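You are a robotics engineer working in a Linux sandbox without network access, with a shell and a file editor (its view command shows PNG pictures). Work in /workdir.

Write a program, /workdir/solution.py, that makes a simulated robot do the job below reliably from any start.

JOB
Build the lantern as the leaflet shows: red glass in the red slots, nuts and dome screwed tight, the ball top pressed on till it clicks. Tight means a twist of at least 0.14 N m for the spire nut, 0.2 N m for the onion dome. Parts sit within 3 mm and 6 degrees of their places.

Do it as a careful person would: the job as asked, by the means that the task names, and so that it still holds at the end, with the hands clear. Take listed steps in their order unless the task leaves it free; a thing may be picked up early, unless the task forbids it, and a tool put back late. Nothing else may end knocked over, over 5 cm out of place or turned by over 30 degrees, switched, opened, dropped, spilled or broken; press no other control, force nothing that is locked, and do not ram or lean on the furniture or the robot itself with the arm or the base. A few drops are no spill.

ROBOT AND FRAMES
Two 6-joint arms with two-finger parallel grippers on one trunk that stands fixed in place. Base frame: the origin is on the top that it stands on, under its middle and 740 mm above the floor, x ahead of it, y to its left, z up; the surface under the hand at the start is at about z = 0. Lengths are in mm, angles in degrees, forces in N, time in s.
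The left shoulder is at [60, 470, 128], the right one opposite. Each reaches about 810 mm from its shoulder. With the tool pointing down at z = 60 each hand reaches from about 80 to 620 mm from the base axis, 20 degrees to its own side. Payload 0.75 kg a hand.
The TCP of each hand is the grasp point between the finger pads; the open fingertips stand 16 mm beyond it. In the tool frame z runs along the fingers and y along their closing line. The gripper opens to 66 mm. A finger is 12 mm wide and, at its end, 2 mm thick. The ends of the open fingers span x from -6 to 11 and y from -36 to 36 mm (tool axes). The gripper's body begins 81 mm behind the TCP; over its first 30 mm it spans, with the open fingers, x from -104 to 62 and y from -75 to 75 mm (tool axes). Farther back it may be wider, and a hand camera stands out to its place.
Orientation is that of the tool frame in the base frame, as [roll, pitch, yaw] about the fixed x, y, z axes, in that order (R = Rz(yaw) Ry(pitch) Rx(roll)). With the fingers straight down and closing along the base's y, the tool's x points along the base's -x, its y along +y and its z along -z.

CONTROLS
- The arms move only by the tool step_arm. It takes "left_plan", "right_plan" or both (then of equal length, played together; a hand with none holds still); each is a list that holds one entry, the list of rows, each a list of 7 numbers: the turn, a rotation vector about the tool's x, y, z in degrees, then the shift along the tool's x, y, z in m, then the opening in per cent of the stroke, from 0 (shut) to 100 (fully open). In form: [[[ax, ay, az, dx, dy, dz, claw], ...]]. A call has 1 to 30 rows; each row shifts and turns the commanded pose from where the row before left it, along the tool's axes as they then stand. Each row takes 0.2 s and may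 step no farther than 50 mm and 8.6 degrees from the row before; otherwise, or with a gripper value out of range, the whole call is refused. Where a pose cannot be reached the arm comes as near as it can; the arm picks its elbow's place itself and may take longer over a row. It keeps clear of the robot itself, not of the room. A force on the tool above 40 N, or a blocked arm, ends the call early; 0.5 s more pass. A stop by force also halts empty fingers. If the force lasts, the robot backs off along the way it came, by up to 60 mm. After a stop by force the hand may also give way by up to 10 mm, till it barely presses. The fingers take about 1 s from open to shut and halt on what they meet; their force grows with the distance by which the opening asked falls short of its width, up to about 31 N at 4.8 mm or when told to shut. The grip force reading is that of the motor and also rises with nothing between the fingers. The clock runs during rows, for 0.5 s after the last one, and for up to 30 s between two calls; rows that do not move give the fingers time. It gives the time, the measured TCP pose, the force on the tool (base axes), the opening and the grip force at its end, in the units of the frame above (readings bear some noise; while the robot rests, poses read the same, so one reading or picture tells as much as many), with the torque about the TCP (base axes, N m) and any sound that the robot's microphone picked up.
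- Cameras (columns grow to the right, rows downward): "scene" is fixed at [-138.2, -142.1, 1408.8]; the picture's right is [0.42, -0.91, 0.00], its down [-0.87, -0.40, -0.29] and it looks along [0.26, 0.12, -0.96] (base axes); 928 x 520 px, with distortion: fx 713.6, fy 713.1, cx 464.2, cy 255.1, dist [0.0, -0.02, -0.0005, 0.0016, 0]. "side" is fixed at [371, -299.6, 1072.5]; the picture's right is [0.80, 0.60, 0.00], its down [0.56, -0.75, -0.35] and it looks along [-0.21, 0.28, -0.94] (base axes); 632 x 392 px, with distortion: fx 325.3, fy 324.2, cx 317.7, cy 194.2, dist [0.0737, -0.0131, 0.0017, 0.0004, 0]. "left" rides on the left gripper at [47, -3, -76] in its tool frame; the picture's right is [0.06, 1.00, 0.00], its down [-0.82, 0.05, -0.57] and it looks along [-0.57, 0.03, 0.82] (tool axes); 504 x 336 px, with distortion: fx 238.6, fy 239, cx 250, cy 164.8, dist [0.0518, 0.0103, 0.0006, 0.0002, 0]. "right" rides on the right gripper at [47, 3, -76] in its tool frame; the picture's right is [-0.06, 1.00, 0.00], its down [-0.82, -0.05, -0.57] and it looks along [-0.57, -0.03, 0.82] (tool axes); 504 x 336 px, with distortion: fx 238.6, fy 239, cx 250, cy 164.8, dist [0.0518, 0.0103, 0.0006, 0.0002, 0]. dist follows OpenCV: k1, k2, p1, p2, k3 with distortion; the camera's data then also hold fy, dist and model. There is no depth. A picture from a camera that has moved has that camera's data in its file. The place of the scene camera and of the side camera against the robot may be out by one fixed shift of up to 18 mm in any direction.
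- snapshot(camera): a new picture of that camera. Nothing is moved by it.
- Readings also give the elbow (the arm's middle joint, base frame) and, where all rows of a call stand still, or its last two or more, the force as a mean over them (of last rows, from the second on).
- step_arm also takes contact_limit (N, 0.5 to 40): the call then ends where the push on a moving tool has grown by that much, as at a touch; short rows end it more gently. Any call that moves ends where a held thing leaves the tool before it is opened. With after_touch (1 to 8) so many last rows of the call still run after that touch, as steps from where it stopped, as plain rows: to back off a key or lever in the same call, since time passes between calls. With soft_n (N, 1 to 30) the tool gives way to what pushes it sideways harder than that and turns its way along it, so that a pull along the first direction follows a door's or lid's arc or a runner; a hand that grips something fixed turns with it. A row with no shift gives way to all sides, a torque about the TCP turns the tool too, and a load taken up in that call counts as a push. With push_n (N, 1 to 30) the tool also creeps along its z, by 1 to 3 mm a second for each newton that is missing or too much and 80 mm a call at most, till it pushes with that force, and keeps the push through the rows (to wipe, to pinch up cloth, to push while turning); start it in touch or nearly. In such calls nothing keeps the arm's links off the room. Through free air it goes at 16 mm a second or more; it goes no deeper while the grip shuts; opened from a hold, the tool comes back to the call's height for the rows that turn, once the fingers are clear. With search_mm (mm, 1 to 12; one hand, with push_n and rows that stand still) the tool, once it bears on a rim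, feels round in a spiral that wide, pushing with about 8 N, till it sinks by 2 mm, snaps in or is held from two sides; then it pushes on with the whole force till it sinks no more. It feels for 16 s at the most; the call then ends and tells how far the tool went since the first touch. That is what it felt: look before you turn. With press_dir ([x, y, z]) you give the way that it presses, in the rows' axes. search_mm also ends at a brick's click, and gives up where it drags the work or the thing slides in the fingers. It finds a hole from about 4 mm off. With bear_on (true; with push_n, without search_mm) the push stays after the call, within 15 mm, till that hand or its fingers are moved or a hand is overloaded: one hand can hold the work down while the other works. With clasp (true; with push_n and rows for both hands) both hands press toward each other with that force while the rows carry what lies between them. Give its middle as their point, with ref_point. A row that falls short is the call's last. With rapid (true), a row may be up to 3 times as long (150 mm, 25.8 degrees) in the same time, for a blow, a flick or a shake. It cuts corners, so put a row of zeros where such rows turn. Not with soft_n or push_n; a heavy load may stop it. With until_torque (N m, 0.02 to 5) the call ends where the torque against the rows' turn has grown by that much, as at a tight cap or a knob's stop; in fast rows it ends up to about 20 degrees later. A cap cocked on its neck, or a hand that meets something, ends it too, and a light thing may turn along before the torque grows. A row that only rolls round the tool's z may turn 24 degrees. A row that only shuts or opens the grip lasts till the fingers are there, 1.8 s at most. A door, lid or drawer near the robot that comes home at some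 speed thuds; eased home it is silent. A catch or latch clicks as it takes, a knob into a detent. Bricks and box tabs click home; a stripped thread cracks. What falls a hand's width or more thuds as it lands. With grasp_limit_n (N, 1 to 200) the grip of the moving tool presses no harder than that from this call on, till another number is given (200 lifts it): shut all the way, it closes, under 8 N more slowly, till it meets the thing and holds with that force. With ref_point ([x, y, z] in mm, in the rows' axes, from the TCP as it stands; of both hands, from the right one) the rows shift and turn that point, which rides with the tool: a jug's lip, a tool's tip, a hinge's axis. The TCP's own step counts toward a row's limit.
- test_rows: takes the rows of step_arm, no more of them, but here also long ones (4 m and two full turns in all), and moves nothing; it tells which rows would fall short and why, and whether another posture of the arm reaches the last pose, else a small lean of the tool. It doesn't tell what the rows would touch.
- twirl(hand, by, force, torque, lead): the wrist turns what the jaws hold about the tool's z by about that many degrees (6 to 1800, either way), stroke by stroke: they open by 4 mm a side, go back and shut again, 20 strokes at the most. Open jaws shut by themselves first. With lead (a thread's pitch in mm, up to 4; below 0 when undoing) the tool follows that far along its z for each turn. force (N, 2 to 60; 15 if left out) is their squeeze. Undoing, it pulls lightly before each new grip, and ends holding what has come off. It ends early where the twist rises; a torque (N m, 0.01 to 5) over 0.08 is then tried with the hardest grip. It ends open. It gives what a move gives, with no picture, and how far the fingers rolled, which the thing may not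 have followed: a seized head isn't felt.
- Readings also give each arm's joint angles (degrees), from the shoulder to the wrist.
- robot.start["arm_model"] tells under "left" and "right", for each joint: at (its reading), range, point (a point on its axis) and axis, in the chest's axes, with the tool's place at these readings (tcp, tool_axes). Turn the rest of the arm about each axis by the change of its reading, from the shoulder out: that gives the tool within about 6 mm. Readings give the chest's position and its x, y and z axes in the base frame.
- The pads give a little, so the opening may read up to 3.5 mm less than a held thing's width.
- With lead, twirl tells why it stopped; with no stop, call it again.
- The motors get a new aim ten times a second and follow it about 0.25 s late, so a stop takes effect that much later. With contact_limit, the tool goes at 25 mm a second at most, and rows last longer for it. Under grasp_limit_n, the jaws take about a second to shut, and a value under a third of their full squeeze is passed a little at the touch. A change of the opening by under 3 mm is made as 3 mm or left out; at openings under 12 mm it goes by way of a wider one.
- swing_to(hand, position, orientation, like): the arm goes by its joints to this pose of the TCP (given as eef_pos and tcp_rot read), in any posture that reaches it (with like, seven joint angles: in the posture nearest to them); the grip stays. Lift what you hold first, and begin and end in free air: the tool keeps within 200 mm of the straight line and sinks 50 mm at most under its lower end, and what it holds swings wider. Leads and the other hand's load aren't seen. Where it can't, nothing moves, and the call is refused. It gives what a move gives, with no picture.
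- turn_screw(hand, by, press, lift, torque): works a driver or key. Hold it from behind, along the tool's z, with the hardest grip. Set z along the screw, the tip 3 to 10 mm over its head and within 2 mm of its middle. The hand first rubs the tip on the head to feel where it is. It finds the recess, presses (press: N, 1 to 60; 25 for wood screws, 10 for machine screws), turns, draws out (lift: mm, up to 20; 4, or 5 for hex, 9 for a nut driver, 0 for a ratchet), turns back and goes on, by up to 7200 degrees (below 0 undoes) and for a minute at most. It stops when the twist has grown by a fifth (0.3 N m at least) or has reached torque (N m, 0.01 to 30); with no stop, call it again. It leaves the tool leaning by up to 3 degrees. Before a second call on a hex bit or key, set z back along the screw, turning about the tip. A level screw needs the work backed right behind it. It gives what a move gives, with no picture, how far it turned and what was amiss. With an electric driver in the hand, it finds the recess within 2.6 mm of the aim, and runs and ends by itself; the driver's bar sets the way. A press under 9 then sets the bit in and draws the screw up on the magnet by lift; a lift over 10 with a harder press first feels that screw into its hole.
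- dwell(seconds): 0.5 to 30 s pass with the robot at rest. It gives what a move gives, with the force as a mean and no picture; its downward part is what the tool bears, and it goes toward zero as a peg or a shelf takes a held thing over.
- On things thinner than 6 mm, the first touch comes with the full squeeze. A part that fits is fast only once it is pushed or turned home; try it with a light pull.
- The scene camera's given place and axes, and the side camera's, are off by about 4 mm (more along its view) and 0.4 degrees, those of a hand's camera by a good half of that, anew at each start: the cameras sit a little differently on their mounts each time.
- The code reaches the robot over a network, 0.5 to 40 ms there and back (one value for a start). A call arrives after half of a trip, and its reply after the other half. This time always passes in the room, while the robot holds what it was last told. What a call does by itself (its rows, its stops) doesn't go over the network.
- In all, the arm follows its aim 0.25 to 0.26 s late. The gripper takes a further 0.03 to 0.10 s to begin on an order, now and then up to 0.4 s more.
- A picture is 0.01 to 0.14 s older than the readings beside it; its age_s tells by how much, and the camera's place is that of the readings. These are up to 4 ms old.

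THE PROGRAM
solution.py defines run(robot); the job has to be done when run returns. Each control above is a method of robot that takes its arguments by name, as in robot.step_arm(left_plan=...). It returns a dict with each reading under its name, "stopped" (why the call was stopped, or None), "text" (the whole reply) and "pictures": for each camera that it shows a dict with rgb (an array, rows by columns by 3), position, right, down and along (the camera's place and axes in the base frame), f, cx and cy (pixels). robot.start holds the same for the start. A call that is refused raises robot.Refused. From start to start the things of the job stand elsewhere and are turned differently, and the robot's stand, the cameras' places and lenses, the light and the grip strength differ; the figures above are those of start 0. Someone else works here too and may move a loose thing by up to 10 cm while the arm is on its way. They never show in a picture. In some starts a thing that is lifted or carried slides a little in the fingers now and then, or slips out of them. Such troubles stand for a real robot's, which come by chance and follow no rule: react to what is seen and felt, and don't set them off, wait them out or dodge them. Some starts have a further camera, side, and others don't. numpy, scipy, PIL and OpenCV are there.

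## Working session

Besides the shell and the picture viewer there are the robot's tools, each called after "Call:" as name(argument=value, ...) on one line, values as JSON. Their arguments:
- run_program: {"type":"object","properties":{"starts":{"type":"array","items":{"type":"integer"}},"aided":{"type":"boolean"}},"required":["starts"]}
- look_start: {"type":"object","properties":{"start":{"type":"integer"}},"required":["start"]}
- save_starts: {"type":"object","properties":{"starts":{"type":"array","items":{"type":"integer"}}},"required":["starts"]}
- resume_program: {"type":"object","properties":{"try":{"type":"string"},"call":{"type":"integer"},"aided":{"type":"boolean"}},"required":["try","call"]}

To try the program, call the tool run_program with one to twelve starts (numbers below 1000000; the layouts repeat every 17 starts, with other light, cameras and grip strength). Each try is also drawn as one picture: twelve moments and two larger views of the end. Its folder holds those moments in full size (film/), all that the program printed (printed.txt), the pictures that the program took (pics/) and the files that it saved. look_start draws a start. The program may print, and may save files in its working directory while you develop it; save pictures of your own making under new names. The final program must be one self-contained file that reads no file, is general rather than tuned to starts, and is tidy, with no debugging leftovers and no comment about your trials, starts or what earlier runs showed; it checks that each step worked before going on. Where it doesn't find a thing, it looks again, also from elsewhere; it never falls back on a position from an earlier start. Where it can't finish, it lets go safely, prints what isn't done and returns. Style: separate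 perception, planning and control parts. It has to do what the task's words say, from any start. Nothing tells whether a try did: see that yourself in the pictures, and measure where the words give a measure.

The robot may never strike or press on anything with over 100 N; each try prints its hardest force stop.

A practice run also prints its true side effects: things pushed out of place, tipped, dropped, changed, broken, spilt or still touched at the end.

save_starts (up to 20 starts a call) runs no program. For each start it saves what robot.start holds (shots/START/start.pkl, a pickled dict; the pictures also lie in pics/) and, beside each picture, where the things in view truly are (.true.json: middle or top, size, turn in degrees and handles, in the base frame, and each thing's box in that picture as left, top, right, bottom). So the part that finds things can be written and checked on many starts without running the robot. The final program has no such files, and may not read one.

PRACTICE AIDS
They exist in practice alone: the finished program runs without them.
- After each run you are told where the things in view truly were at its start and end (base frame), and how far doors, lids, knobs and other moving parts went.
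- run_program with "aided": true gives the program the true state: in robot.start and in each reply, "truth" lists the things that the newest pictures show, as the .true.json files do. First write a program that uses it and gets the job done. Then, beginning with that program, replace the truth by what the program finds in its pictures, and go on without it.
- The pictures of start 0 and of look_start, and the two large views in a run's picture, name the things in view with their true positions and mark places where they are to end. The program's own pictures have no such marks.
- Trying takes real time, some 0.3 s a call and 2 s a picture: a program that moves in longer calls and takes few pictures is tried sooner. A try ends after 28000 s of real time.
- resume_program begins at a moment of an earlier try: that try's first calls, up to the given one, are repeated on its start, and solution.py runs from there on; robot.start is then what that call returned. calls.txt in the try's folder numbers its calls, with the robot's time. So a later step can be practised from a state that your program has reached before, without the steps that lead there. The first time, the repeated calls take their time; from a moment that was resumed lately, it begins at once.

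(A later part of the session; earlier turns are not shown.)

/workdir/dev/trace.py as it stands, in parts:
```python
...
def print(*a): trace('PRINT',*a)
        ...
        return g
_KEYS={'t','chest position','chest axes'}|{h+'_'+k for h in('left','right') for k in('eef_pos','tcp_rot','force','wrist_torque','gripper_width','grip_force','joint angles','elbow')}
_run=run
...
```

```bash
cd /workdir; for s in 60 61 62 63 64 65 66 67; do echo == $s; grep "TROUBLE\|REPLY\|tight exit" runs/036_start$s/trace.txt | cut -c1-210; grep "\] tighten\|\] push" runs/036_start$s/trace.txt | cut -c1-150; done; cat runs/036_start60/printed.txt | head; ls runs/036_start60 | grep -v "^f0\|^f1\|state_"; ls runs/036_start60/film
```

```text
== 60
[558 694s] tight exit 25.00 -0.28 6
[558 694s] tight exit 15.00 -0.28 6
[1202 1449s] TROUBLE a pose is out of the right arm's reach [204.03  22.88 187.49] ['insert', 'enter', 'align', 'settle', 'lower', 'aim'] 
[1203 1453s] TROUBLE the right arm has no clear way [204.04  22.87 187.49] ['insert', 'bring', '_travel2', 'travel'] 
[1203 1453s] tight exit 25.00 -inf 6
[1265 1530s] REPLY step_arm heard: snap
[788 1006s] tighten [0.18 0.19 0.2  0.16 0.18 0.2  0.07 0.2 ] 17.70
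[810 1025s] tighten [0.23 0.11 0.22 0.16 0.13 0.19 0.18 0.17] 18.00
[830 1043s] tighten [0.17 0.16 0.16 0.19 0.09 0.15 0.2  0.15] 17.70
[943 1174s] tighten [0.2  0.17 0.18 0.17 0.15 0.18 0.2  0.17] 17.70
[964 1192s] tighten [0.22 0.13 0.18 0.22 0.09 0.13 0.18 0.12] 17.70
[988 1213s] tighten [0.16 0.15 0.15 0.22 0.1  0.11 0.18 0.13] 17.70
[1091 1337s] tighten [0.21 0.19 0.21 0.24 0.15 0.19 0.21 0.13] 17.70
[1173 1416s] tighten [0.37 0.43] 57.10
[1264 1528s] push 13  18.30
[1266 1531s] push 16 snap 15.70
== 61
[564 712s] tight exit 25.00 -0.91 5
[564 712s] tight exit 15.00 -0.91 5
[564 712s] tight exit 6.00 -0.91 5
[628 853s] tight exit 25.00 -0.66 5
[628 853s] tight exit 15.00 -0.66 5
[628 853s] tight exit 6.00 -0.66 5
[1071 1410s] REPLY step_arm heard: snap
[771 1053s] tighten [0.24 0.21 0.19 0.26 0.28] 18.00
[864 1170s] tighten [0.26 0.16 0.2  0.23 0.23 0.2  0.24 0.22] 17.60
[957 1291s] tighten [0.17 0.17 0.23 0.22 0.2  0.33 0.2  0.16] 18.00
[1039 1372s] tighten [0.35 0.36] 58.30
[1070 1407s] push 13  16.60
[1072 1410s] push 16 snap 16.60
== 62
[288 418s] REPLY step_arm stopped in row 4 (left hand): the held thing left the tool; the commanded pose is now the measured one
[289 419s] TROUBLE the column is not in the left hand [188.09 305.13 104.96] ['take', 'check_width'] 
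[1251 1523s] REPLY step_arm heard: snap
[904 1142s] tighten [0.24 0.25 0.28] 17.80
[1026 1280s] tighten [0.23 0.21 0.3  0.33] 17.80
[1135 1407s] tighten [0.24 0.28 0.34] 17.80
[1228 1493s] tighten [0.32 0.39 0.4 ] 57.70
[1250 1521s] push 13  18.10
[1252 1524s] push 16 snap 18.10
== 63
[175 312s] REPLY step_arm stopped in row 3 (right hand): the force on the tool passed its limit at 40 N (the readings are from after the stop); the commanded pose is now the measured one
[176 312s] TROUBLE the right arm was stopped on its way [397.95  33.53  55.21] ['insert', 'bring', '_travel2', 'travel', 'follow'] 
[458 627s] TROUBLE the panel is not where it was put [340.14 -49.46  62.65] ['check_placed'] 
[607 794s] TROUBLE the right arm has no clear way [352.27 389.49  59.17] ['use', 'park', '_travel2', 'travel'] 
[608 797s] TROUBLE the right arm has no clear way [352.27 389.49  59.17] ['look_round', 'close_views', 'use', 'park', '_travel2', 'travel'] 
[1165 1474s] REPLY step_arm heard: snap
[862 1118s] tighten [0.3  0.17 0.25] 17.90
[966 1246s] tighten [0.25 0.31] 18.10
[1062 1365s] tighten [0.26 0.26] 17.90
[1141 1445s] tighten [0.45 0.46] 58.00
[1164 1472s] push 13  18.10
[1166 1475s] push 16 snap 16.10
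== 64
[1 1s] REPLY swing_to head pan, tilt: [-11.5, 55.5]
[2 2s] REPLY swing_to head pan, tilt: [-11.5, 55.5]
[3 7s] REPLY step_arm head pan, tilt: [-11.5, 55.5]
[4 10s] REPLY step_arm head pan, tilt: [-11.5, 55.5]
[6 12s] REPLY step_arm head pan, tilt: [-11.5, 55.5]
[8 14s] REPLY step_arm head pan, tilt: [-11.5, 55.5]
[10 16s] REPLY step_arm head pan, tilt: [-11.5, 55.5]
[12 17s] REPLY step_arm head pan, tilt: [-11.5, 55.5]
[14 19s] REPLY step_arm head pan, tilt: [-11.5, 55.5]
[16 21s] REPLY step_arm head pan, tilt: [-11.5, 55.5]
[18 26s] REPLY step_arm head pan, tilt: [-11.5, 55.5]
[20 29s] REPLY step_arm head pan, tilt: [-11.5, 55.5]
[21 32s] REPLY step_arm head pan, tilt: [-11.5, 55.5]
[23 34s] REPLY step_arm head pan, tilt: [-11.5, 55.5]
[25 35s] REPLY step_arm head pan, tilt: [-11.5, 55.5]
[27 38s] REPLY step_arm head pan, tilt: [-11.5, 55.5]
[29 39s] REPLY step_arm head pan, tilt: [-11.5, 55.5]
[31 41s] REPLY step_arm head pan, tilt: [-11.5, 55.5]
[33 43s] REPLY step_arm head pan, tilt: [-11.5, 55.5]
[35 47s] REPLY step_arm head pan, tilt: [-11.5, 55.5]
[37 57s] REPLY step_arm head pan, tilt: [-11.5, 55.5]
[39 61s] REPLY step_arm head pan, tilt: [-11.5, 55.5]
[41 64s] REPLY step_arm head pan, tilt: [-11.5, 55.5]
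[43 67s] REPLY step_arm head pan, tilt: [-11.5, 55.5]
[45 73s] REPLY step_arm head pan, tilt: [-11.5, 55.5]
[47 76s] REPLY step_arm head pan, tilt: [-11.5, 55.5]
[49 80s] REPLY step_arm head pan, tilt: [-11.5, 55.5]
[51 83s] REPLY step_arm head pan, tilt: [-11.5, 55.5]
[53 94s] REPLY step_arm head pan, tilt: [-11.5, 55.5]
[54 95s] REPLY step_arm head pan, tilt: [-11.5, 55.5]
[55 99s] REPLY step_arm head pan, tilt: [-11.5, 55.5]
[57 102s] REPLY step_arm head pan, tilt: [-11.5, 55.5]
[59 105s] REPLY step_arm head pan, tilt: [-11.5, 55.5]
[61 107s] REPLY step_arm head pan, tilt: [-11.5, 55.5]
[63 113s] REPLY step_arm head pan, tilt: [-11.5, 55.5]
[65 117s] REPLY step_arm head pan, tilt: [-11.5, 55.5]
[67 123s] REPLY step_arm head pan, tilt: [-11.5, 55.5]
[69 125s] REPLY step_arm head pan, tilt: [-11.5, 55.5]
[71 142s] REPLY step_arm head pan, tilt: [-11.5, 55.5]
[72 145s] REPLY step_arm head pan, tilt: [-11.5, 55.5]
[74 151s] REPLY step_arm head pan, tilt: [-11.5, 55.5]
[76 154s] REPLY step_arm head pan, tilt: [-11.5, 55.5]
[78 156s] REPLY step_arm head pan, tilt: [-11.5, 55.5]
[80 160s] REPLY step_arm head pan, tilt: [-11.5, 55.5]
[82 165s] REPLY step_arm head pan, tilt: [-11.5, 55.5]
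[84 170s] REPLY step_arm head pan, tilt: [-11.5, 55.5]
[86 173s] REPLY step_arm head pan, tilt: [-11.5, 55.5]
[88 177s] REPLY step_arm head pan, tilt: [-11.5, 55.5]
[90 181s] REPLY step_arm head pan, tilt: [-11.5, 55.5]
[92 187s] REPLY step_arm head pan, tilt: [-11.5, 55.5]
[94 189s] REPLY step_arm head pan, tilt: [-11.5, 55.5]
[96 193s] REPLY step_arm head pan, tilt: [-11.5, 55.5]
[98 195s] REPLY step_arm head pan, tilt: [-11.5, 55.5]
[100 205s] REPLY step_arm head pan, tilt: [-11.5, 55.5]
[102 207s] REPLY step_arm head pan, tilt: [-11.5, 55.5]
[103 208s] REPLY step_arm head pan, tilt: [-11.5, 55.5]
[105 209s] REPLY step_arm head pan, tilt: [-11.5, 55.5]
[106 210s] REPLY step_arm head pan, tilt: [-11.5, 55.5]
[107 211s] REPLY step_arm head pan, tilt: [-11.5, 55.5]
[108 212s] REPLY step_arm head pan, tilt: [-11.5, 55.5]
[109 218s] REPLY step_arm head pan, tilt: [-11.5, 55.5]
[110 219s] REPLY step_arm head pan, tilt: [-11.5, 55.5]
[112 221s] REPLY step_arm head pan, tilt: [-11.5, 55.5]
[113 221s] REPLY step_arm head pan, tilt: [-11.5, 55.5]
[114 222s] REPLY step_arm head pan, tilt: [-11.5, 55.5]
[115 223s] REPLY step_arm head pan, tilt: [-11.5, 55.5]
[116 224s] REPLY step_arm head pan, tilt: [-11.5, 55.5]
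[117 225s] REPLY step_arm head pan, tilt: [-11.5, 55.5]
[118 226s] REPLY step_arm head pan, tilt: [-11.5, 55.5]
[120 230s] REPLY step_arm head pan, tilt: [-11.5, 55.5]
[122 232s] REPLY step_arm head pan, tilt: [-11.5, 55.5]
[123 233s] REPLY step_arm head pan, tilt: [-11.5, 55.5]
[125 234s] REPLY step_arm head pan, tilt: [-11.5, 55.5]
[126 235s] REPLY step_arm head pan, tilt: [-11.5, 55.5]
[127 235s] REPLY step_arm head pan, tilt: [-11.5, 55.5]
[128 236s] REPLY step_arm head pan, tilt: [-11.5, 55.5]
[129 237s] REPLY step_arm head pan, tilt: [-11.5, 55.5]
[130 238s] REPLY step_arm head pan, tilt: [-11.5, 55.5]
[131 242s] REPLY step_arm head pan, tilt: [-11.5, 55.5]
[132 243s] REPLY step_arm head pan, tilt: [-11.5, 55.5]
[134 244s] REPLY step_arm head pan, tilt: [-11.5, 55.5]
[135 245s] REPLY step_arm head pan, tilt: [-11.5, 55.5]
[136 245s] REPLY step_arm head pan, tilt: [-11.5, 55.5]
[137 246s] REPLY step_arm head pan, tilt: [-11.5, 55.5]
[138 247s] REPLY step_arm head pan, tilt: [-11.5, 55.5]
[139 249s] REPLY step_arm head pan, tilt: [-11.5, 55.5]
[140 251s] REPLY step_arm head pan, tilt: [-11.5, 55.5]
[141 251s] REPLY step_arm head pan, tilt: [-11.5, 55.5]
[142 254s] REPLY step_arm head pan, tilt: [-11.5, 55.5]
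[144 255s] REPLY step_arm head pan, tilt: [-11.5, 55.5]
[145 259s] REPLY step_arm head pan, tilt: [-11.5, 55.5]
[146 260s] REPLY step_arm head pan, tilt: [-11.5, 55.5]
[149 262s] REPLY step_arm head pan, tilt: [-11.5, 55.5]
[150 262s] REPLY step_arm head pan, tilt: [-11.5, 55.5]
[151 263s] REPLY step_arm head pan, tilt: [-11.5, 55.5]
[152 264s] REPLY step_arm head pan, tilt: [-11.5, 55.5]
[153 265s] REPLY step_arm head pan, tilt: [-11.5, 55.5]
[154 268s] REPLY step_arm head pan, tilt: [-11.5, 55.5]
[155 268s] REPLY step_arm head pan, tilt: [-11.5, 55.5]
[156 270s] REPLY step_arm head pan, tilt: [-11.5, 55.5]
[159 272s] REPLY step_arm head pan, tilt: [-11.5, 55.5]
[160 273s] REPLY step_arm head pan, tilt: [-11.5, 55.5]
[163 274s] REPLY step_arm head pan, tilt: [-11.5, 55.5]
[164 275s] REPLY step_arm head pan, tilt: [-11.5, 55.5]
[165 276s] REPLY step_arm head pan, tilt: [-11.5, 55.5]
[166 277s] REPLY step_arm head pan, tilt: [-11.5, 55.5]
[167 278s] REPLY step_arm head pan, tilt: [-11.5, 55.5]
[168 280s] REPLY step_arm head pan, tilt: [-11.5, 55.5]
[169 281s] REPLY step_arm head pan, tilt: [-11.5, 55.5]
[170 283s] REPLY step_arm head pan, tilt: [-11.5, 55.5]
[173 285s] REPLY step_arm head pan, tilt: [-11.5, 55.5]
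[174 286s] REPLY step_arm head pan, tilt: [-11.5, 55.5]
[177 287s] REPLY step_arm head pan, tilt: [-11.5, 55.5]
[178 288s] REPLY step_arm head pan, tilt: [-11.5, 55.5]
[179 288s] REPLY step_arm head pan, tilt: [-11.5, 55.5]
[180 289s] REPLY step_arm head pan, tilt: [-11.5, 55.5]
[181 291s] REPLY step_arm head pan, tilt: [-11.5, 55.5]
[182 293s] REPLY step_arm head pan, tilt: [-11.5, 55.5]
[183 294s] REPLY step_arm head pan, tilt: [-11.5, 55.5]
[184 296s] REPLY step_arm head pan, tilt: [-11.5, 55.5]
[187 298s] REPLY step_arm head pan, tilt: [-11.5, 55.5]
[188 299s] REPLY step_arm head pan, tilt: [-11.5, 55.5]
[190 304s] REPLY step_arm head pan, tilt: [-11.5, 55.5]
[191 309s] REPLY step_arm head pan, tilt: [-11.5, 55.5]
[193 310s] REPLY step_arm head pan, tilt: [-11.5, 55.5]
[194 311s] REPLY step_arm head pan, tilt: [-11.5, 55.5]
[196 312s] REPLY step_arm head pan, tilt: [-11.5, 55.5]
[197 313s] REPLY step_arm head pan, tilt: [-11.5, 55.5]
[198 314s] REPLY step_arm head pan, tilt: [-11.5, 55.5]
[199 314s] REPLY step_arm head pan, tilt: [-11.5, 55.5]
[200 316s] REPLY step_arm head pan, tilt: [-11.5, 55.5]
[201 317s] REPLY step_arm head pan, tilt: [-11.5, 55.5]
[203 322s] REPLY step_arm head pan, tilt: [-11.5, 55.5]
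[204 324s] REPLY step_arm head pan, tilt: [-11.5, 55.5]
[206 325s] REPLY step_arm head pan, tilt: [-11.5, 55.5]
[207 325s] REPLY step_arm head pan, tilt: [-11.5, 55.5]
[208 326s] REPLY step_arm head pan, tilt: [-11.5, 55.5]
[209 327s] REPLY step_arm head pan, tilt: [-11.5, 55.5]
[210 328s] REPLY step_arm head pan, tilt: [-11.5, 55.5]
[211 328s] REPLY step_arm head pan, tilt: [-11.5, 55.5]
[212 329s] REPLY step_arm head pan, tilt: [-11.5, 55.5]
[213 330s] REPLY step_arm head pan, tilt: [-11.5, 55.5]
[214 332s] REPLY step_arm head pan, tilt: [-11.5, 55.5]
[215 333s] REPLY step_arm head pan, tilt: [-11.5, 55.5]
[216 334s] REPLY step_arm head pan, tilt: [-11.5, 55.5]
[217 335s] REPLY step_arm head pan, tilt: [-11.5, 55.5]
[218 337s] REPLY step_arm head pan, tilt: [-11.5, 55.5]
[219 338s] REPLY step_arm head pan, tilt: [-11.5, 55.5]
[221 343s] REPLY step_arm head pan, tilt: [-11.5, 55.5]
[223 344s] REPLY step_arm head pan, tilt: [-11.5, 55.5]
[224 345s] REPLY step_arm head pan, tilt: [-11.5, 55.5]
[226 346s] REPLY step_arm head pan, tilt: [-11.5, 55.5]
[227 347s] REPLY step_arm head pan, tilt: [-11.5, 55.5]
[228 348s] REPLY step_arm head pan, tilt: [-11.5, 55.5]
[229 350s] REPLY step_arm head pan, tilt: [-11.5, 55.5]
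[231 353s] REPLY step_arm head pan, tilt: [-11.5, 55.5]
[232 354s] REPLY step_arm head pan, tilt: [-11.5, 55.5]
[234 355s] REPLY step_arm head pan, tilt: [-11.5, 55.5]
[235 356s] REPLY step_arm head pan, tilt: [-11.5, 55.5]
[236 357s] REPLY step_arm head pan, tilt: [-11.5, 55.5]
[237 357s] REPLY step_arm head pan, tilt: [-11.5, 55.5]
[238 358s] REPLY step_arm head pan, tilt: [-11.5, 55.5]
[239 359s] REPLY step_arm head pan, tilt: [-11.5, 55.5]
[240 360s] REPLY step_arm head pan, tilt: [-11.5, 55.5]
[241 360s] REPLY step_arm head pan, tilt: [-11.5, 55.5]
[242 361s] REPLY step_arm head pan, tilt: [-11.5, 55.5]
[243 362s] REPLY step_arm head pan, tilt: [-11.5, 55.5]
[244 364s] REPLY step_arm head pan, tilt: [-11.5, 55.5]
[245 365s] REPLY step_arm head pan, tilt: [-11.5, 55.5]
[246 366s] REPLY step_arm head pan, tilt: [-11.5, 55.5]
[247 368s] REPLY step_arm head pan, tilt: [-11.5, 55.5]
[248 369s] REPLY step_arm head pan, tilt: [-11.5, 55.5]
[249 370s] REPLY step_arm head pan, tilt: [-11.5, 55.5]
[250 371s] REPLY step_arm head pan, tilt: [-11.5, 55.5]
[252 376s] REPLY step_arm head pan, tilt: [-11.5, 55.5]
[253 379s] REPLY step_arm head pan, tilt: [-11.5, 55.5]
[255 380s] REPLY step_arm head pan, tilt: [-11.5, 55.5]
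[256 381s] REPLY step_arm head pan, tilt: [-11.5, 55.5]
[258 382s] REPLY step_arm head pan, tilt: [-11.5, 55.5]
[259 383s] REPLY step_arm head pan, tilt: [-11.5, 55.5]
[260 385s] REPLY step_arm head pan, tilt: [-11.5, 55.5]
[261 386s] REPLY step_arm head pan, tilt: [-11.5, 55.5]
[263 390s] REPLY step_arm head pan, tilt: [-11.5, 55.5]
[264 391s] REPLY step_arm head pan, tilt: [-11.5, 55.5]
[266 392s] REPLY step_arm head pan, tilt: [-11.5, 55.5]
[267 393s] REPLY step_arm head pan, tilt: [-11.5, 55.5]
[268 394s] REPLY step_arm head pan, tilt: [-11.5, 55.5]
[269 395s] REPLY step_arm head pan, tilt: [-11.5, 55.5]
[270 396s] REPLY step_arm head pan, tilt: [-11.5, 55.5]
[271 397s] REPLY step_arm head pan, tilt: [-11.5, 55.5]
[272 398s] REPLY step_arm head pan, tilt: [-11.5, 55.5]
[273 399s] REPLY step_arm head pan, tilt: [-11.5, 55.5]
[274 401s] REPLY step_arm head pan, tilt: [-11.5, 55.5]
[275 402s] REPLY step_arm head pan, tilt: [-11.5, 55.5]
[276 403s] REPLY step_arm head pan, tilt: [-11.5, 55.5]
[277 404s] REPLY step_arm head pan, tilt: [-11.5, 55.5]
[279 409s] REPLY step_arm head pan, tilt: [-11.5, 55.5]
[281 411s] REPLY step_arm head pan, tilt: [-11.5, 55.5]
[282 412s] REPLY step_arm head pan, tilt: [-11.5, 55.5]
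[284 413s] REPLY step_arm head pan, tilt: [-11.5, 55.5]
[285 414s] REPLY step_arm head pan, tilt: [-11.5, 55.5]
[286 415s] REPLY step_arm head pan, tilt: [-11.5, 55.5]
[287 416s] REPLY step_arm head pan, tilt: [-11.5, 55.5]
[289 420s] REPLY step_arm head pan, tilt: [-11.5, 55.5]
[290 422s] REPLY step_arm head pan, tilt: [-11.5, 55.5]
[292 422s] REPLY step_arm head pan, tilt: [-11.5, 55.5]
[293 423s] REPLY step_arm head pan, tilt: [-11.5, 55.5]
[294 424s] REPLY step_arm head pan, tilt: [-11.5, 55.5]
[295 425s] REPLY step_arm head pan, tilt: [-11.5, 55.5]
[296 425s] REPLY step_arm head pan, tilt: [-11.5, 55.5]
[297 426s] REPLY step_arm head pan, tilt: [-11.5, 55.5]
[298 427s] REPLY step_arm head pan, tilt: [-11.5, 55.5]
[299 428s] REPLY step_arm head pan, tilt: [-11.5, 55.5]
[300 429s] REPLY step_arm head pan, tilt: [-11.5, 55.5]
[301 430s] REPLY step_arm head pan, tilt: [-11.5, 55.5]
[302 431s] REPLY step_arm head pan, tilt: [-11.5, 55.5]
< truncated lines 273-748 >
...888 1164s] REPLY step_arm head pan, tilt: [-11.5, 55.5]
[889 1167s] REPLY step_arm head pan, tilt: [-11.5, 55.5]
[891 1168s] REPLY step_arm head pan, tilt: [-11.5, 55.5]
[892 1169s] REPLY step_arm head pan, tilt: [-11.5, 55.5]
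[893 1170s] REPLY step_arm head pan, tilt: [-11.5, 55.5]
[894 1171s] REPLY step_arm head pan, tilt: [-11.5, 55.5]
[895 1173s] REPLY step_arm head pan, tilt: [-11.5, 55.5]
[896 1175s] REPLY step_arm head pan, tilt: [-11.5, 55.5]
[897 1176s] REPLY step_arm head pan, tilt: [-11.5, 55.5]
[898 1180s] REPLY step_arm head pan, tilt: [-11.5, 55.5]
[900 1181s] REPLY step_arm head pan, tilt: [-11.5, 55.5]
[901 1182s] REPLY step_arm head pan, tilt: [-11.5, 55.5]
[902 1183s] REPLY step_arm head pan, tilt: [-11.5, 55.5]
[903 1183s] REPLY step_arm head pan, tilt: [-11.5, 55.5]
[904 1184s] REPLY step_arm head pan, tilt: [-11.5, 55.5]
[905 1185s] REPLY step_arm head pan, tilt: [-11.5, 55.5]
[906 1186s] REPLY step_arm head pan, tilt: [-11.5, 55.5]
[907 1187s] REPLY step_arm head pan, tilt: [-11.5, 55.5]
[908 1188s] REPLY step_arm head pan, tilt: [-11.5, 55.5]
[909 1189s] REPLY step_arm head pan, tilt: [-11.5, 55.5]
[910 1190s] REPLY step_arm head pan, tilt: [-11.5, 55.5]
[911 1191s] REPLY step_arm head pan, tilt: [-11.5, 55.5]
[912 1194s] REPLY step_arm head pan, tilt: [-11.5, 55.5]
[914 1196s] REPLY step_arm head pan, tilt: [-11.5, 55.5]
[915 1196s] REPLY step_arm head pan, tilt: [-11.5, 55.5]
[916 1197s] REPLY step_arm head pan, tilt: [-11.5, 55.5]
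[917 1198s] REPLY step_arm head pan, tilt: [-11.5, 55.5]
[918 1199s] REPLY step_arm head pan, tilt: [-11.5, 55.5]
[919 1200s] REPLY step_arm head pan, tilt: [-11.5, 55.5]
[920 1201s] REPLY step_arm head pan, tilt: [-11.5, 55.5]
[921 1202s] REPLY step_arm head pan, tilt: [-11.5, 55.5]
[922 1203s] REPLY step_arm head pan, tilt: [-11.5, 55.5]
[923 1204s] REPLY step_arm head pan, tilt: [-11.5, 55.5]
[925 1205s] REPLY step_arm head pan, tilt: [-11.5, 55.5]
[926 1206s] REPLY step_arm head pan, tilt: [-11.5, 55.5]
[927 1206s] REPLY step_arm head pan, tilt: [-11.5, 55.5]
[928 1207s] REPLY step_arm head pan, tilt: [-11.5, 55.5]
[929 1208s] REPLY step_arm head pan, tilt: [-11.5, 55.5]
[930 1209s] REPLY step_arm head pan, tilt: [-11.5, 55.5]
[931 1209s] REPLY step_arm head pan, tilt: [-11.5, 55.5]
[932 1210s] REPLY step_arm head pan, tilt: [-11.5, 55.5]
[933 1211s] REPLY step_arm head pan, tilt: [-11.5, 55.5]
[934 1212s] REPLY step_arm head pan, tilt: [-11.5, 55.5]
[935 1213s] REPLY step_arm head pan, tilt: [-11.5, 55.5]
[936 1218s] REPLY step_arm head pan, tilt: [-11.5, 55.5]
[938 1219s] REPLY step_arm head pan, tilt: [-11.5, 55.5]
[939 1220s] REPLY step_arm head pan, tilt: [-11.5, 55.5]
[941 1221s] REPLY step_arm head pan, tilt: [-11.5, 55.5]
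[942 1222s] REPLY step_arm head pan, tilt: [-11.5, 55.5]
[943 1223s] REPLY step_arm head pan, tilt: [-11.5, 55.5]
[944 1224s] REPLY step_arm head pan, tilt: [-11.5, 55.5]
[945 1228s] REPLY step_arm head pan, tilt: [-11.5, 55.5]
[946 1230s] REPLY step_arm head pan, tilt: [-11.5, 55.5]
[948 1231s] REPLY step_arm head pan, tilt: [-11.5, 55.5]
[949 1232s] REPLY step_arm head pan, tilt: [-11.5, 55.5]
[950 1232s] REPLY step_arm head pan, tilt: [-11.5, 55.5]
[951 1233s] REPLY step_arm head pan, tilt: [-11.5, 55.5]
[952 1234s] REPLY step_arm head pan, tilt: [-11.5, 55.5]
[953 1235s] REPLY step_arm head pan, tilt: [-11.5, 55.5]
[954 1236s] REPLY step_arm head pan, tilt: [-11.5, 55.5]
[955 1236s] REPLY step_arm head pan, tilt: [-11.5, 55.5]
[956 1237s] REPLY step_arm head pan, tilt: [-11.5, 55.5]
[957 1238s] REPLY step_arm head pan, tilt: [-11.5, 55.5]
[958 1239s] REPLY step_arm head pan, tilt: [-11.5, 55.5]
[959 1240s] REPLY step_arm head pan, tilt: [-11.5, 55.5]
[960 1244s] REPLY step_arm head pan, tilt: [-11.5, 55.5]
[962 1245s] REPLY step_arm head pan, tilt: [-11.5, 55.5]
[963 1246s] REPLY step_arm head pan, tilt: [-11.5, 55.5]
[964 1247s] REPLY step_arm head pan, tilt: [-11.5, 55.5]
[965 1249s] REPLY step_arm head pan, tilt: [-11.5, 55.5]
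[966 1251s] REPLY step_arm head pan, tilt: [-11.5, 55.5]
[967 1252s] REPLY step_arm head pan, tilt: [-11.5, 55.5]
[968 1256s] REPLY step_arm head pan, tilt: [-11.5, 55.5]
[970 1256s] REPLY step_arm head pan, tilt: [-11.5, 55.5]
[971 1258s] REPLY step_arm head pan, tilt: [-11.5, 55.5]
[972 1260s] REPLY step_arm head pan, tilt: [-11.5, 55.5]
[973 1262s] REPLY step_arm head pan, tilt: [-11.5, 55.5]
[974 1263s] REPLY step_arm head pan, tilt: [-11.5, 55.5]
[975 1266s] REPLY step_arm head pan, tilt: [-11.5, 55.5]
[977 1268s] REPLY step_arm head pan, tilt: [-11.5, 55.5]
[978 1269s] REPLY step_arm head pan, tilt: [-11.5, 55.5]
[979 1271s] REPLY step_arm head pan, tilt: [-11.5, 55.5]
[980 1273s] REPLY step_arm head pan, tilt: [-11.5, 55.5]
[981 1274s] REPLY step_arm head pan, tilt: [-11.5, 55.5]
[982 1278s] REPLY step_arm head pan, tilt: [-11.5, 55.5]
[984 1279s] REPLY step_arm head pan, tilt: [-11.5, 55.5]
[985 1280s] REPLY step_arm head pan, tilt: [-11.5, 55.5]
[986 1282s] REPLY step_arm head pan, tilt: [-11.5, 55.5]
[987 1284s] REPLY step_arm head pan, tilt: [-11.5, 55.5]
[988 1285s] REPLY step_arm head pan, tilt: [-11.5, 55.5]
[989 1289s] REPLY step_arm head pan, tilt: [-11.5, 55.5]
[991 1290s] REPLY step_arm head pan, tilt: [-11.5, 55.5]
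[992 1291s] REPLY step_arm head pan, tilt: [-11.5, 55.5]
[993 1293s] REPLY step_arm head pan, tilt: [-11.5, 55.5]
[994 1295s] REPLY step_arm head pan, tilt: [-11.5, 55.5]
[995 1296s] REPLY step_arm head pan, tilt: [-11.5, 55.5]
[996 1300s] REPLY step_arm head pan, tilt: [-11.5, 55.5]
[998 1301s] REPLY step_arm head pan, tilt: [-11.5, 55.5]
[999 1301s] REPLY step_arm head pan, tilt: [-11.5, 55.5]
[1000 1302s] REPLY step_arm head pan, tilt: [-11.5, 55.5]
[1001 1303s] REPLY step_arm head pan, tilt: [-11.5, 55.5]
[1002 1304s] REPLY step_arm head pan, tilt: [-11.5, 55.5]
[1003 1305s] REPLY step_arm head pan, tilt: [-11.5, 55.5]
[1004 1306s] REPLY step_arm head pan, tilt: [-11.5, 55.5]
[1005 1307s] REPLY step_arm head pan, tilt: [-11.5, 55.5]
[1006 1308s] REPLY step_arm head pan, tilt: [-11.5, 55.5]
[1007 1309s] REPLY step_arm head pan, tilt: [-11.5, 55.5]
[1008 1310s] REPLY step_arm head pan, tilt: [-11.5, 55.5]
[1009 1311s] REPLY step_arm head pan, tilt: [-11.5, 55.5]
[1010 1312s] REPLY step_arm head pan, tilt: [-11.5, 55.5]
[1011 1316s] REPLY step_arm head pan, tilt: [-11.5, 55.5]
[1013 1317s] REPLY step_arm head pan, tilt: [-11.5, 55.5]
[1014 1317s] REPLY step_arm head pan, tilt: [-11.5, 55.5]
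[1015 1318s] REPLY step_arm head pan, tilt: [-11.5, 55.5]
[1016 1319s] REPLY step_arm head pan, tilt: [-11.5, 55.5]
[1017 1320s] REPLY step_arm head pan, tilt: [-11.5, 55.5]
[1018 1321s] REPLY step_arm head pan, tilt: [-11.5, 55.5]
[1019 1322s] REPLY step_arm head pan, tilt: [-11.5, 55.5]
[1020 1323s] REPLY step_arm head pan, tilt: [-11.5, 55.5]
[1021 1324s] REPLY step_arm head pan, tilt: [-11.5, 55.5]
[1023 1325s] REPLY step_arm head pan, tilt: [-11.5, 55.5]
[1024 1326s] REPLY step_arm head pan, tilt: [-11.5, 55.5]
[1025 1327s] REPLY step_arm head pan, tilt: [-11.5, 55.5]
[1026 1328s] REPLY step_arm head pan, tilt: [-11.5, 55.5]
[1027 1329s] REPLY step_arm head pan, tilt: [-11.5, 55.5]
[1028 1330s] REPLY step_arm head pan, tilt: [-11.5, 55.5]
[1029 1330s] REPLY step_arm head pan, tilt: [-11.5, 55.5]
[1030 1331s] REPLY step_arm head pan, tilt: [-11.5, 55.5]
[1031 1332s] REPLY step_arm head pan, tilt: [-11.5, 55.5]
[1032 1333s] REPLY step_arm head pan, tilt: [-11.5, 55.5]
[1033 1334s] REPLY step_arm head pan, tilt: [-11.5, 55.5]
[1034 1338s] REPLY step_arm head pan, tilt: [-11.5, 55.5]
[1036 1340s] REPLY step_arm head pan, tilt: [-11.5, 55.5]
[1037 1341s] REPLY step_arm head pan, tilt: [-11.5, 55.5]
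[1039 1342s] REPLY step_arm head pan, tilt: [-11.5, 55.5]
[1040 1342s] REPLY step_arm head pan, tilt: [-11.5, 55.5]
[1041 1343s] REPLY step_arm head pan, tilt: [-11.5, 55.5]
[1042 1344s] REPLY step_arm head pan, tilt: [-11.5, 55.5]
[1043 1345s] REPLY step_arm head pan, tilt: [-11.5, 55.5]
[1044 1346s] REPLY step_arm head pan, tilt: [-11.5, 55.5]
[1045 1347s] REPLY step_arm head pan, tilt: [-11.5, 55.5]
[1046 1351s] REPLY step_arm head pan, tilt: [-11.5, 55.5]
[1047 1352s] REPLY step_arm head pan, tilt: [-11.5, 55.5]
[1049 1353s] REPLY step_arm head pan, tilt: [-11.5, 55.5]
[1050 1354s] REPLY step_arm head pan, tilt: [-11.5, 55.5]
[1051 1355s] REPLY step_arm head pan, tilt: [-11.5, 55.5]
[1052 1356s] REPLY step_arm head pan, tilt: [-11.5, 55.5]
[1053 1357s] REPLY step_arm head pan, tilt: [-11.5, 55.5]
[1054 1357s] REPLY step_arm head pan, tilt: [-11.5, 55.5]
[1055 1358s] REPLY step_arm head pan, tilt: [-11.5, 55.5]
[1056 1359s] REPLY step_arm head pan, tilt: [-11.5, 55.5]
[1057 1360s] REPLY step_arm head pan, tilt: [-11.5, 55.5]
[1058 1360s] REPLY step_arm head pan, tilt: [-11.5, 55.5]
[1059 1361s] REPLY step_arm head pan, tilt: [-11.5, 55.5]
[1060 1362s] REPLY step_arm head pan, tilt: [-11.5, 55.5]
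[1061 1362s] REPLY step_arm head pan, tilt: [-11.5, 55.5]
[1062 1363s] REPLY step_arm head pan, tilt: [-11.5, 55.5]
[1063 1364s] REPLY step_arm head pan, tilt: [-11.5, 55.5]
[1064 1368s] REPLY step_arm head pan, tilt: [-11.5, 55.5]
[1066 1369s] REPLY step_arm head pan, tilt: [-11.5, 55.5]
[1067 1370s] REPLY step_arm head pan, tilt: [-11.5, 55.5]
[1068 1371s] REPLY step_arm head pan, tilt: [-11.5, 55.5]
[1069 1372s] REPLY step_arm head pan, tilt: [-11.5, 55.5]
[1070 1372s] REPLY step_arm head pan, tilt: [-11.5, 55.5]
[1071 1373s] REPLY step_arm head pan, tilt: [-11.5, 55.5]
[1072 1374s] REPLY step_arm head pan, tilt: [-11.5, 55.5]
[1073 1375s] REPLY step_arm head pan, tilt: [-11.5, 55.5]
[1074 1376s] REPLY step_arm head pan, tilt: [-11.5, 55.5]
[1075 1376s] REPLY step_arm head pan, tilt: [-11.5, 55.5]
[1076 1377s] REPLY step_arm head pan, tilt: [-11.5, 55.5]
[1077 1378s] REPLY step_arm head pan, tilt: [-11.5, 55.5]
[1078 1379s] REPLY step_arm head pan, tilt: [-11.5, 55.5]
[1079 1379s] REPLY step_arm head pan, tilt: [-11.5, 55.5]
[1080 1380s] REPLY step_arm head pan, tilt: [-11.5, 55.5]
[1081 1381s] REPLY step_arm head pan, tilt: [-11.5, 55.5]
[1082 1382s] REPLY step_arm head pan, tilt: [-11.5, 55.5]
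[1083 1382s] REPLY step_arm head pan, tilt: [-11.5, 55.5]
[1084 1384s] REPLY step_arm head pan, tilt: [-11.5, 55.5]
[1085 1384s] REPLY step_arm head pan, tilt: [-11.5, 55.5]
[1086 1385s] REPLY step_arm head pan, tilt: [-11.5, 55.5]
[1087 1386s] REPLY step_arm head pan, tilt: [-11.5, 55.5]
[1088 1390s] REPLY step_arm head pan, tilt: [-11.5, 55.5]
[1090 1391s] REPLY step_arm head pan, tilt: [-11.5, 55.5]
[1091 1392s] REPLY step_arm head pan, tilt: [-11.5, 55.5]
[1092 1393s] REPLY step_arm head pan, tilt: [-11.5, 55.5]
[1093 1394s] REPLY step_arm head pan, tilt: [-11.5, 55.5]
[1094 1394s] REPLY step_arm head pan, tilt: [-11.5, 55.5]
[1095 1395s] REPLY step_arm head pan, tilt: [-11.5, 55.5]
[1096 1396s] REPLY step_arm head pan, tilt: [-11.5, 55.5]
[1097 1397s] REPLY step_arm head pan, tilt: [-11.5, 55.5]
[1098 1398s] REPLY step_arm head pan, tilt: [-11.5, 55.5]
[1099 1399s] REPLY step_arm head pan, tilt: [-11.5, 55.5]
[1100 1400s] REPLY step_arm head pan, tilt: [-11.5, 55.5]
[1101 1400s] REPLY step_arm head pan, tilt: [-11.5, 55.5]
[1102 1401s] REPLY step_arm head pan, tilt: [-11.5, 55.5]
[1103 1402s] REPLY step_arm head pan, tilt: [-11.5, 55.5]
[1104 1402s] REPLY step_arm head pan, tilt: [-11.5, 55.5]
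[1105 1403s] REPLY step_arm head pan, tilt: [-11.5, 55.5]
[1106 1404s] REPLY step_arm head pan, tilt: [-11.5, 55.5]
[1107 1406s] REPLY step_arm head pan, tilt: [-11.5, 55.5]
[1109 1406s] REPLY step_arm head pan, tilt: [-11.5, 55.5]
[1110 1408s] REPLY step_arm head pan, tilt: [-11.5, 55.5]
[1111 1409s] REPLY step_arm head pan, tilt: [-11.5, 55.5]
[1112 1410s] REPLY step_arm head pan, tilt: [-11.5, 55.5]
[1113 1410s] REPLY step_arm head pan, tilt: [-11.5, 55.5]
[1114 1411s] REPLY step_arm head pan, tilt: [-11.5, 55.5]
[1115 1413s] REPLY step_arm head pan, tilt: [-11.5, 55.5]
[1116 1418s] REPLY step_arm head pan, tilt: [-11.5, 55.5]
[1118 1420s] REPLY step_arm head pan, tilt: [-11.5, 55.5]
[1119 1421s] REPLY step_arm head pan, tilt: [-11.5, 55.5]
[1121 1421s] REPLY step_arm head pan, tilt: [-11.5, 55.5]
[1122 1422s] REPLY step_arm head pan, tilt: [-11.5, 55.5]
[1123 1424s] REPLY step_arm head pan, tilt: [-11.5, 55.5]
[1124 1425s] REPLY step_arm head pan, tilt: [-11.5, 55.5]
[1125 1429s] REPLY step_arm head pan, tilt: [-11.5, 55.5]
[1126 1430s] REPLY step_arm head pan, tilt: [-11.5, 55.5]
[1128 1431s] REPLY step_arm head pan, tilt: [-11.5, 55.5]
[1129 1432s] REPLY step_arm head pan, tilt: [-11.5, 55.5]
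[1130 1432s] REPLY step_arm head pan, tilt: [-11.5, 55.5]
[1131 1433s] REPLY step_arm head pan, tilt: [-11.5, 55.5]
[1132 1434s] REPLY step_arm head pan, tilt: [-11.5, 55.5]
[1133 1435s] REPLY step_arm head pan, tilt: [-11.5, 55.5]
[1134 1437s] REPLY step_arm head pan, tilt: [-11.5, 55.5]
[1135 1438s] REPLY swing_to head pan, tilt: [-11.5, 55.5]
[1136 1441s] REPLY step_arm head pan, tilt: [-11.5, 55.5] | heard: snap
[1137 1441s] REPLY swing_to head pan, tilt: [-11.5, 55.5]
[1138 1442s] REPLY step_arm head pan, tilt: [-11.5, 55.5]
[1139 1444s] REPLY step_arm head pan, tilt: [-11.5, 55.5]
[1140 1447s] REPLY step_arm head pan, tilt: [-11.5, 55.5]
[832 1091s] tighten [0.19 0.25 0.22 0.28] 17.80
[933 1211s] tighten [0.2  0.17 0.27 0.2  0.2  0.25] 17.80
[1031 1332s] tighten [0.25 0.17 0.23 0.21 0.19 0.33] 17.80
[1113 1410s] tighten [0.36 0.38] 58.30
[1135 1438s] push 13  18.00
[1137 1441s] push 16 snap 18.00
== 65
[277 403s] TROUBLE the candle doesn't go into its place [273.18 -30.35  80.15] ['insert'] 
[1436 1706s] REPLY step_arm heard: snap
[1092 1323s] tighten [0.3  0.28] 17.70
[1202 1456s] tighten [0.24 0.3  0.23 0.27] 18.00
[1308 1581s] tighten [0.2  0.2  0.18 0.32 0.21 0.19 0.26] 17.70
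[1376 1646s] tighten [0.05 0.06 0.07 0.07 0.08 0.09 0.07 0.07 0.09 0.08 0.12 0.14 0.13 0.07 0.15 0.09] 57.80
[1411 1676s] tighten [0.34 0.35] 57.50
[1437 1706s] push 13 snap 17.30
== 66
[1058 1299s] REPLY step_arm heard: snap
[744 947s] tighten [0.17 0.16 0.21 0.17 0.23 0.26 0.14 0.22] 18.00
[853 1074s] tighten [0.23 0.21 0.19 0.23 0.18 0.2  0.26 0.18] 17.90
[948 1189s] tighten [0.25 0.14 0.26] 18.00
[1032 1267s] tighten [0.26 0.33 0.37 0.42] 58.00
[1057 1296s] push 13  18.40
[1059 1300s] push 16 snap 16.80
== 67
[708 927s] tight exit 25.00 -0.61 6
[708 927s] tight exit 15.00 -0.61 6
[1197 1505s] REPLY step_arm heard: snap
[873 1136s] tighten [0.16 0.24 0.19 0.23 0.26 0.2  0.14 0.27] 17.70
[979 1262s] tighten [0.18 0.25 0.31] 18.00
[1080 1385s] tighten [0.21 0.16 0.27 0.19 0.1  0.28] 17.70
[1170 1472s] tighten [0.33 0.37 0.4 ] 58.50
[1196 1503s] push 13  18.00
[1198 1506s] push 16 snap 18.00
troubles 2 | [1269 1538s] PRINT The lantern is built. | [1269 1538s] real 2090.10 cpu 177.11 MB 236
calls.txt
film
film.png
log.pkl
pics
printed.txt
solution.py
trace.txt
views.pkl
00_0s.png
01_35s.png
02_98s.png
03_158s.png
04_265s.png
05_366s.png
06_558s.png
07_782s.png
08_962s.png
09_1124s.png
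10_1383s.png
11_1538s.png
```

```bash
cd /workdir && sed -i "s/_KEYS={'t',/_KEYS={'t','head pan, tilt',/" dev/trace.py && grep "TROUBLE" runs/036_start64/trace.txt | cut -c1-200; python3 -c "
import cv2
print(cv2.imread('runs/036_start60/film.png').shape, cv2.imread('runs/036_start60/film/11_1538s.png').shape)"; ls dev/*end* 2>/dev/null
```

```text
[630 817s] TROUBLE the right arm was stopped on its way [ 322.42 -191.84  114.58] ['insert', 'bring', '_travel2', 'travel', 'follow'] 
(1000, 1280, 3) (400, 640, 3)
```

View /workdir/runs/036_start63/film.png

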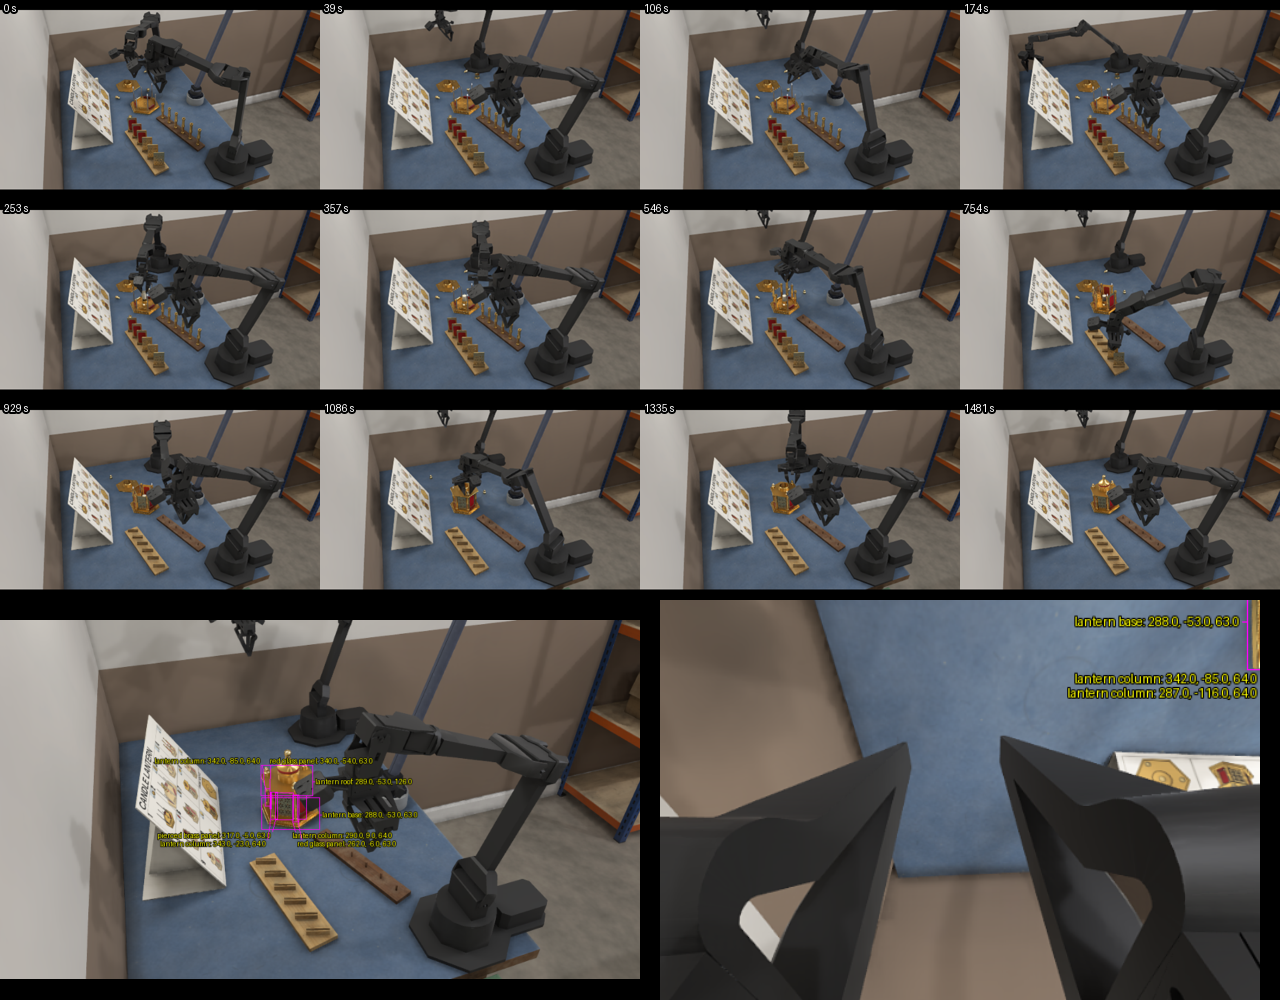

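```bash
cd /workdir && awk -F'[][ ]' '$2>=150 && $2<=200' runs/036_start63/trace.txt | grep -v "\] fit\|review" | cut -c1-200; grep -E "^(17[0-8])[ :.]" runs/036_start63/calls.txt | cut -c1-160; echo; awk -F'[][ ]' '$2>=620 && $2<=640' runs/036_start64/trace.txt | grep -v "\] fit\|review" | sed 's/head pan, tilt: \[-11.5, 55.5\]//' | grep -v "REPLY [a-z_]* $" | cut -c1-260
```

```text
[151 274s] held 20.50 [ 0.6  -0.08 -1.15 -0.34  0.56 -0.01]
[152 276s] settle 25.50 [-0.2   1.71  3.4   0.25  0.06  0.19] [0. 0. 0. 0. 0. 0.]
[153 276s] settle 22.50 [-0.82  0.37 -0.27  0.32 -0.06 -0.05] [ 0.14 -1.19 -1.7  -0.08 -0.02 -0.11]
[154 277s] settle 20 [ 0.06 -0.59 -1.03  0.09 -0.27  0.07] [ 0.72 -1.45 -1.57 -0.17 -0.   -0.08]
[155 278s] sink 11 reached 10.96 [ 0.24 -0.52 -0.04 -0.09 -0.17  0.11] [2.4, 3.6, 6.4]
[156 280s] sink -4.00 reached 1.78 [ 0.87  0.14  5.78  0.18 -0.29  0.18] [2.4, 5.9, 18.0]
[157 282s] rocked 1.50 1.78
[158 282s] sink -4.00 reached 1.78 [ 0.77  0.31  5.78  0.41 -0.3   0.19] [-0.9, -1.1, 12.5]
[159 285s] rocked 3.00 1.78
[161 285s] held 20.50 [ 0.3   0.01 -1.29 -0.14  0.9  -0.01]
[164 288s] placed candle [-0.11 -0.14  3.59 -0.19  0.08 -0.  ]
[164 288s] DONE 2 candle [290.21 -50.58  55.43] 
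[164 288s] CHECKPOINT done2 call 164
[164 288s] move nut right 13.02 tilt 98.00 grip 8 19 5 direct False [ 153.49 -124.54    9.5 ]
[168 305s] settle 18 [ 1.27 -0.4   2.05  0.1  -0.47  0.06] [0. 0. 0. 0. 0. 0.]
[169 306s] settle 8 [-0.49  0.35  1.28  0.13  0.06 -0.03] [-0.89  0.28 -1.02 -0.03  0.14 -0.03]
[171 307s] settle 4 [-0.4  -0.46 -0.26 -0.14 -0.14  0.19] [-0.89  0.28 -1.02 -0.03  0.14 -0.03]
[172 308s] settle 0.50 [-0.34 -0.25  1.03 -0.16 -0.01 -0.19] [-0.61  0.6  -0.89  0.01  0.18 -0.15]
[173 309s] gripped nut 17.90 30.60 [-7.2, -9.6, 3.9]
[174 310s] lifted 17.90 [391.56  21.3   38.82]
[175 312s] REPLY step_arm stopped in row 3 (right hand): the force on the tool passed its limit at 40 N (the readings are from after the stop); the commanded pose is now the measured one
[175 312s] PRINT The right arm stopped: stopped in row 3 (right hand): the force on the tool passed its limit at 40 N (the readings are from after the stop); the commanded pose is now the measured one
[176 312s] CHECKPOINT noway176 call 176
[176 312s] PRINT Trouble: the right arm was stopped on its way.
[176 312s] TROUBLE the right arm was stopped on its way [397.95  33.53  55.21] ['insert', 'bring', '_travel2', 'travel', 'follow'] 
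[176 312s] CHECKPOINT trouble176 call 176
[179 320s] settle 12.00 [-0.98  1.43  1.96  0.33  0.23  0.27] [0. 0. 0. 0. 0. 0.]
[180 320s] held 17.90 [ 0.25 -0.16 -0.1  -0.37  1.59  0.03]
[181 321s] settle 8.50 [-0.01  1.24  2.62  0.44 -0.11 -0.  ] [0. 0. 0. 0. 0. 0.]
[182 322s] settle 5.50 [ 0.05  0.38  0.39  0.25 -0.01 -0.04] [ 0.01 -0.87 -1.31 -0.13  0.03  0.  ]
[183 322s] settle 3.00 [ 0.54 -0.12  0.39  0.24 -0.   -0.02] [-0.03 -1.14 -1.5  -0.21  0.04  0.02]
[184 323s] sink -2 reached -2.10 [ 0.68  0.09 -0.1   0.25  0.01  0.01] [0.7, 2.9, 5.3]
[187 326s] placed nut [ 0.05  0.56  1.77  0.74  0.02 -0.  ]
[187 326s] move nut right 7.34 tilt 52.00 grip 8 19 5 direct False [ 140.   -125.      1.98]
[190 335s] settle 18 [-0.21  1.78  1.78  0.3   0.36  0.22] [0. 0. 0. 0. 0. 0.]
[191 336s] settle 8 [-0.2   0.08 -0.02  0.06  0.07 -0.02] [ 0.15 -1.24 -0.89 -0.09 -0.11 -0.13]
[193 337s] settle 4 [-0.6  -0.   -0.08  0.26  0.23 -0.26] [ 0.15 -1.24 -0.89 -0.09 -0.11 -0.13]
[194 338s] settle 0.50 [-0.54  0.51  0.09  0.1   0.05  0.32] [ 0.57 -1.24 -0.85 -0.17 -0.18  0.03]
[195 339s] gripped nut 17.90 31.10 [-2.9, 0.3, 5.8]
[196 340s] lifted 17.90 [ 150.81 -125.89   31.85]
[198 347s] settle 12.00 [ 1.57  0.48  0.32  0.03 -0.12 -0.11] [0. 0. 0. 0. 0. 0.]
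[199 347s] held 17.90 [0. 0. 0. 0. 0. 0.]
[200 348s] settle 8.50 [ 2.22  0.45  1.12  0.06 -0.17 -0.25] [0. 0. 0. 0. 0. 0.]
170 306.3 s snapshot
171 307.1 s step_arm
172 307.9 s step_arm
173 309.2 s step_arm
174 310.5 s step_arm
175 311.6 s step_arm
176 312.4 s swing_to
177 313.1 s step_arm
178 318.8 s step_arm

[622 809s] settle 18 [ 0.75 -0.75  0.25 -0.04 -0.15 -0.34] [0. 0. 0. 0. 0. 0.]
[623 810s] settle 8 [ 0.34 -0.19 -0.17 -0.25  0.06 -0.25] [-0.52  0.52 -0.12  0.01  0.04  0.2 ]
[625 811s] settle 4 [-0.52  0.3  -0.26 -0.41 -0.15  0.2 ] [-0.52  0.52 -0.12  0.01  0.04  0.2 ]
[626 812s] settle 0.50 [ 0.64 -0.12  0.08  0.03 -0.18 -0.03] [-0.16  0.31  0.01  0.13  0.09  0.08]
[627 813s] gripped nut 17.60 33.00 [2.2, 0.6, 5.8]
[628 814s] lifted 17.60 [ 320.23 -176.49   32.35]
[629 816s] REPLY step_arm  | stopped in row 4 (right hand): the held thing left the tool; the commanded pose is now the measured one
[629 816s] PRINT The right arm stopped: stopped in row 4 (right hand): the held thing left the tool; the commanded pose is now the measured one
[630 817s] CHECKPOINT noway630 call 630
[630 817s] PRINT Trouble: the right arm was stopped on its way.
[630 817s] TROUBLE the right arm was stopped on its way [ 322.42 -191.84  114.58] ['insert', 'bring', '_travel2', 'travel', 'follow'] 
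[630 817s] CHECKPOINT trouble630 call 630
[638 829s] patches [(0.99, (292.0), (-145.0))]
```

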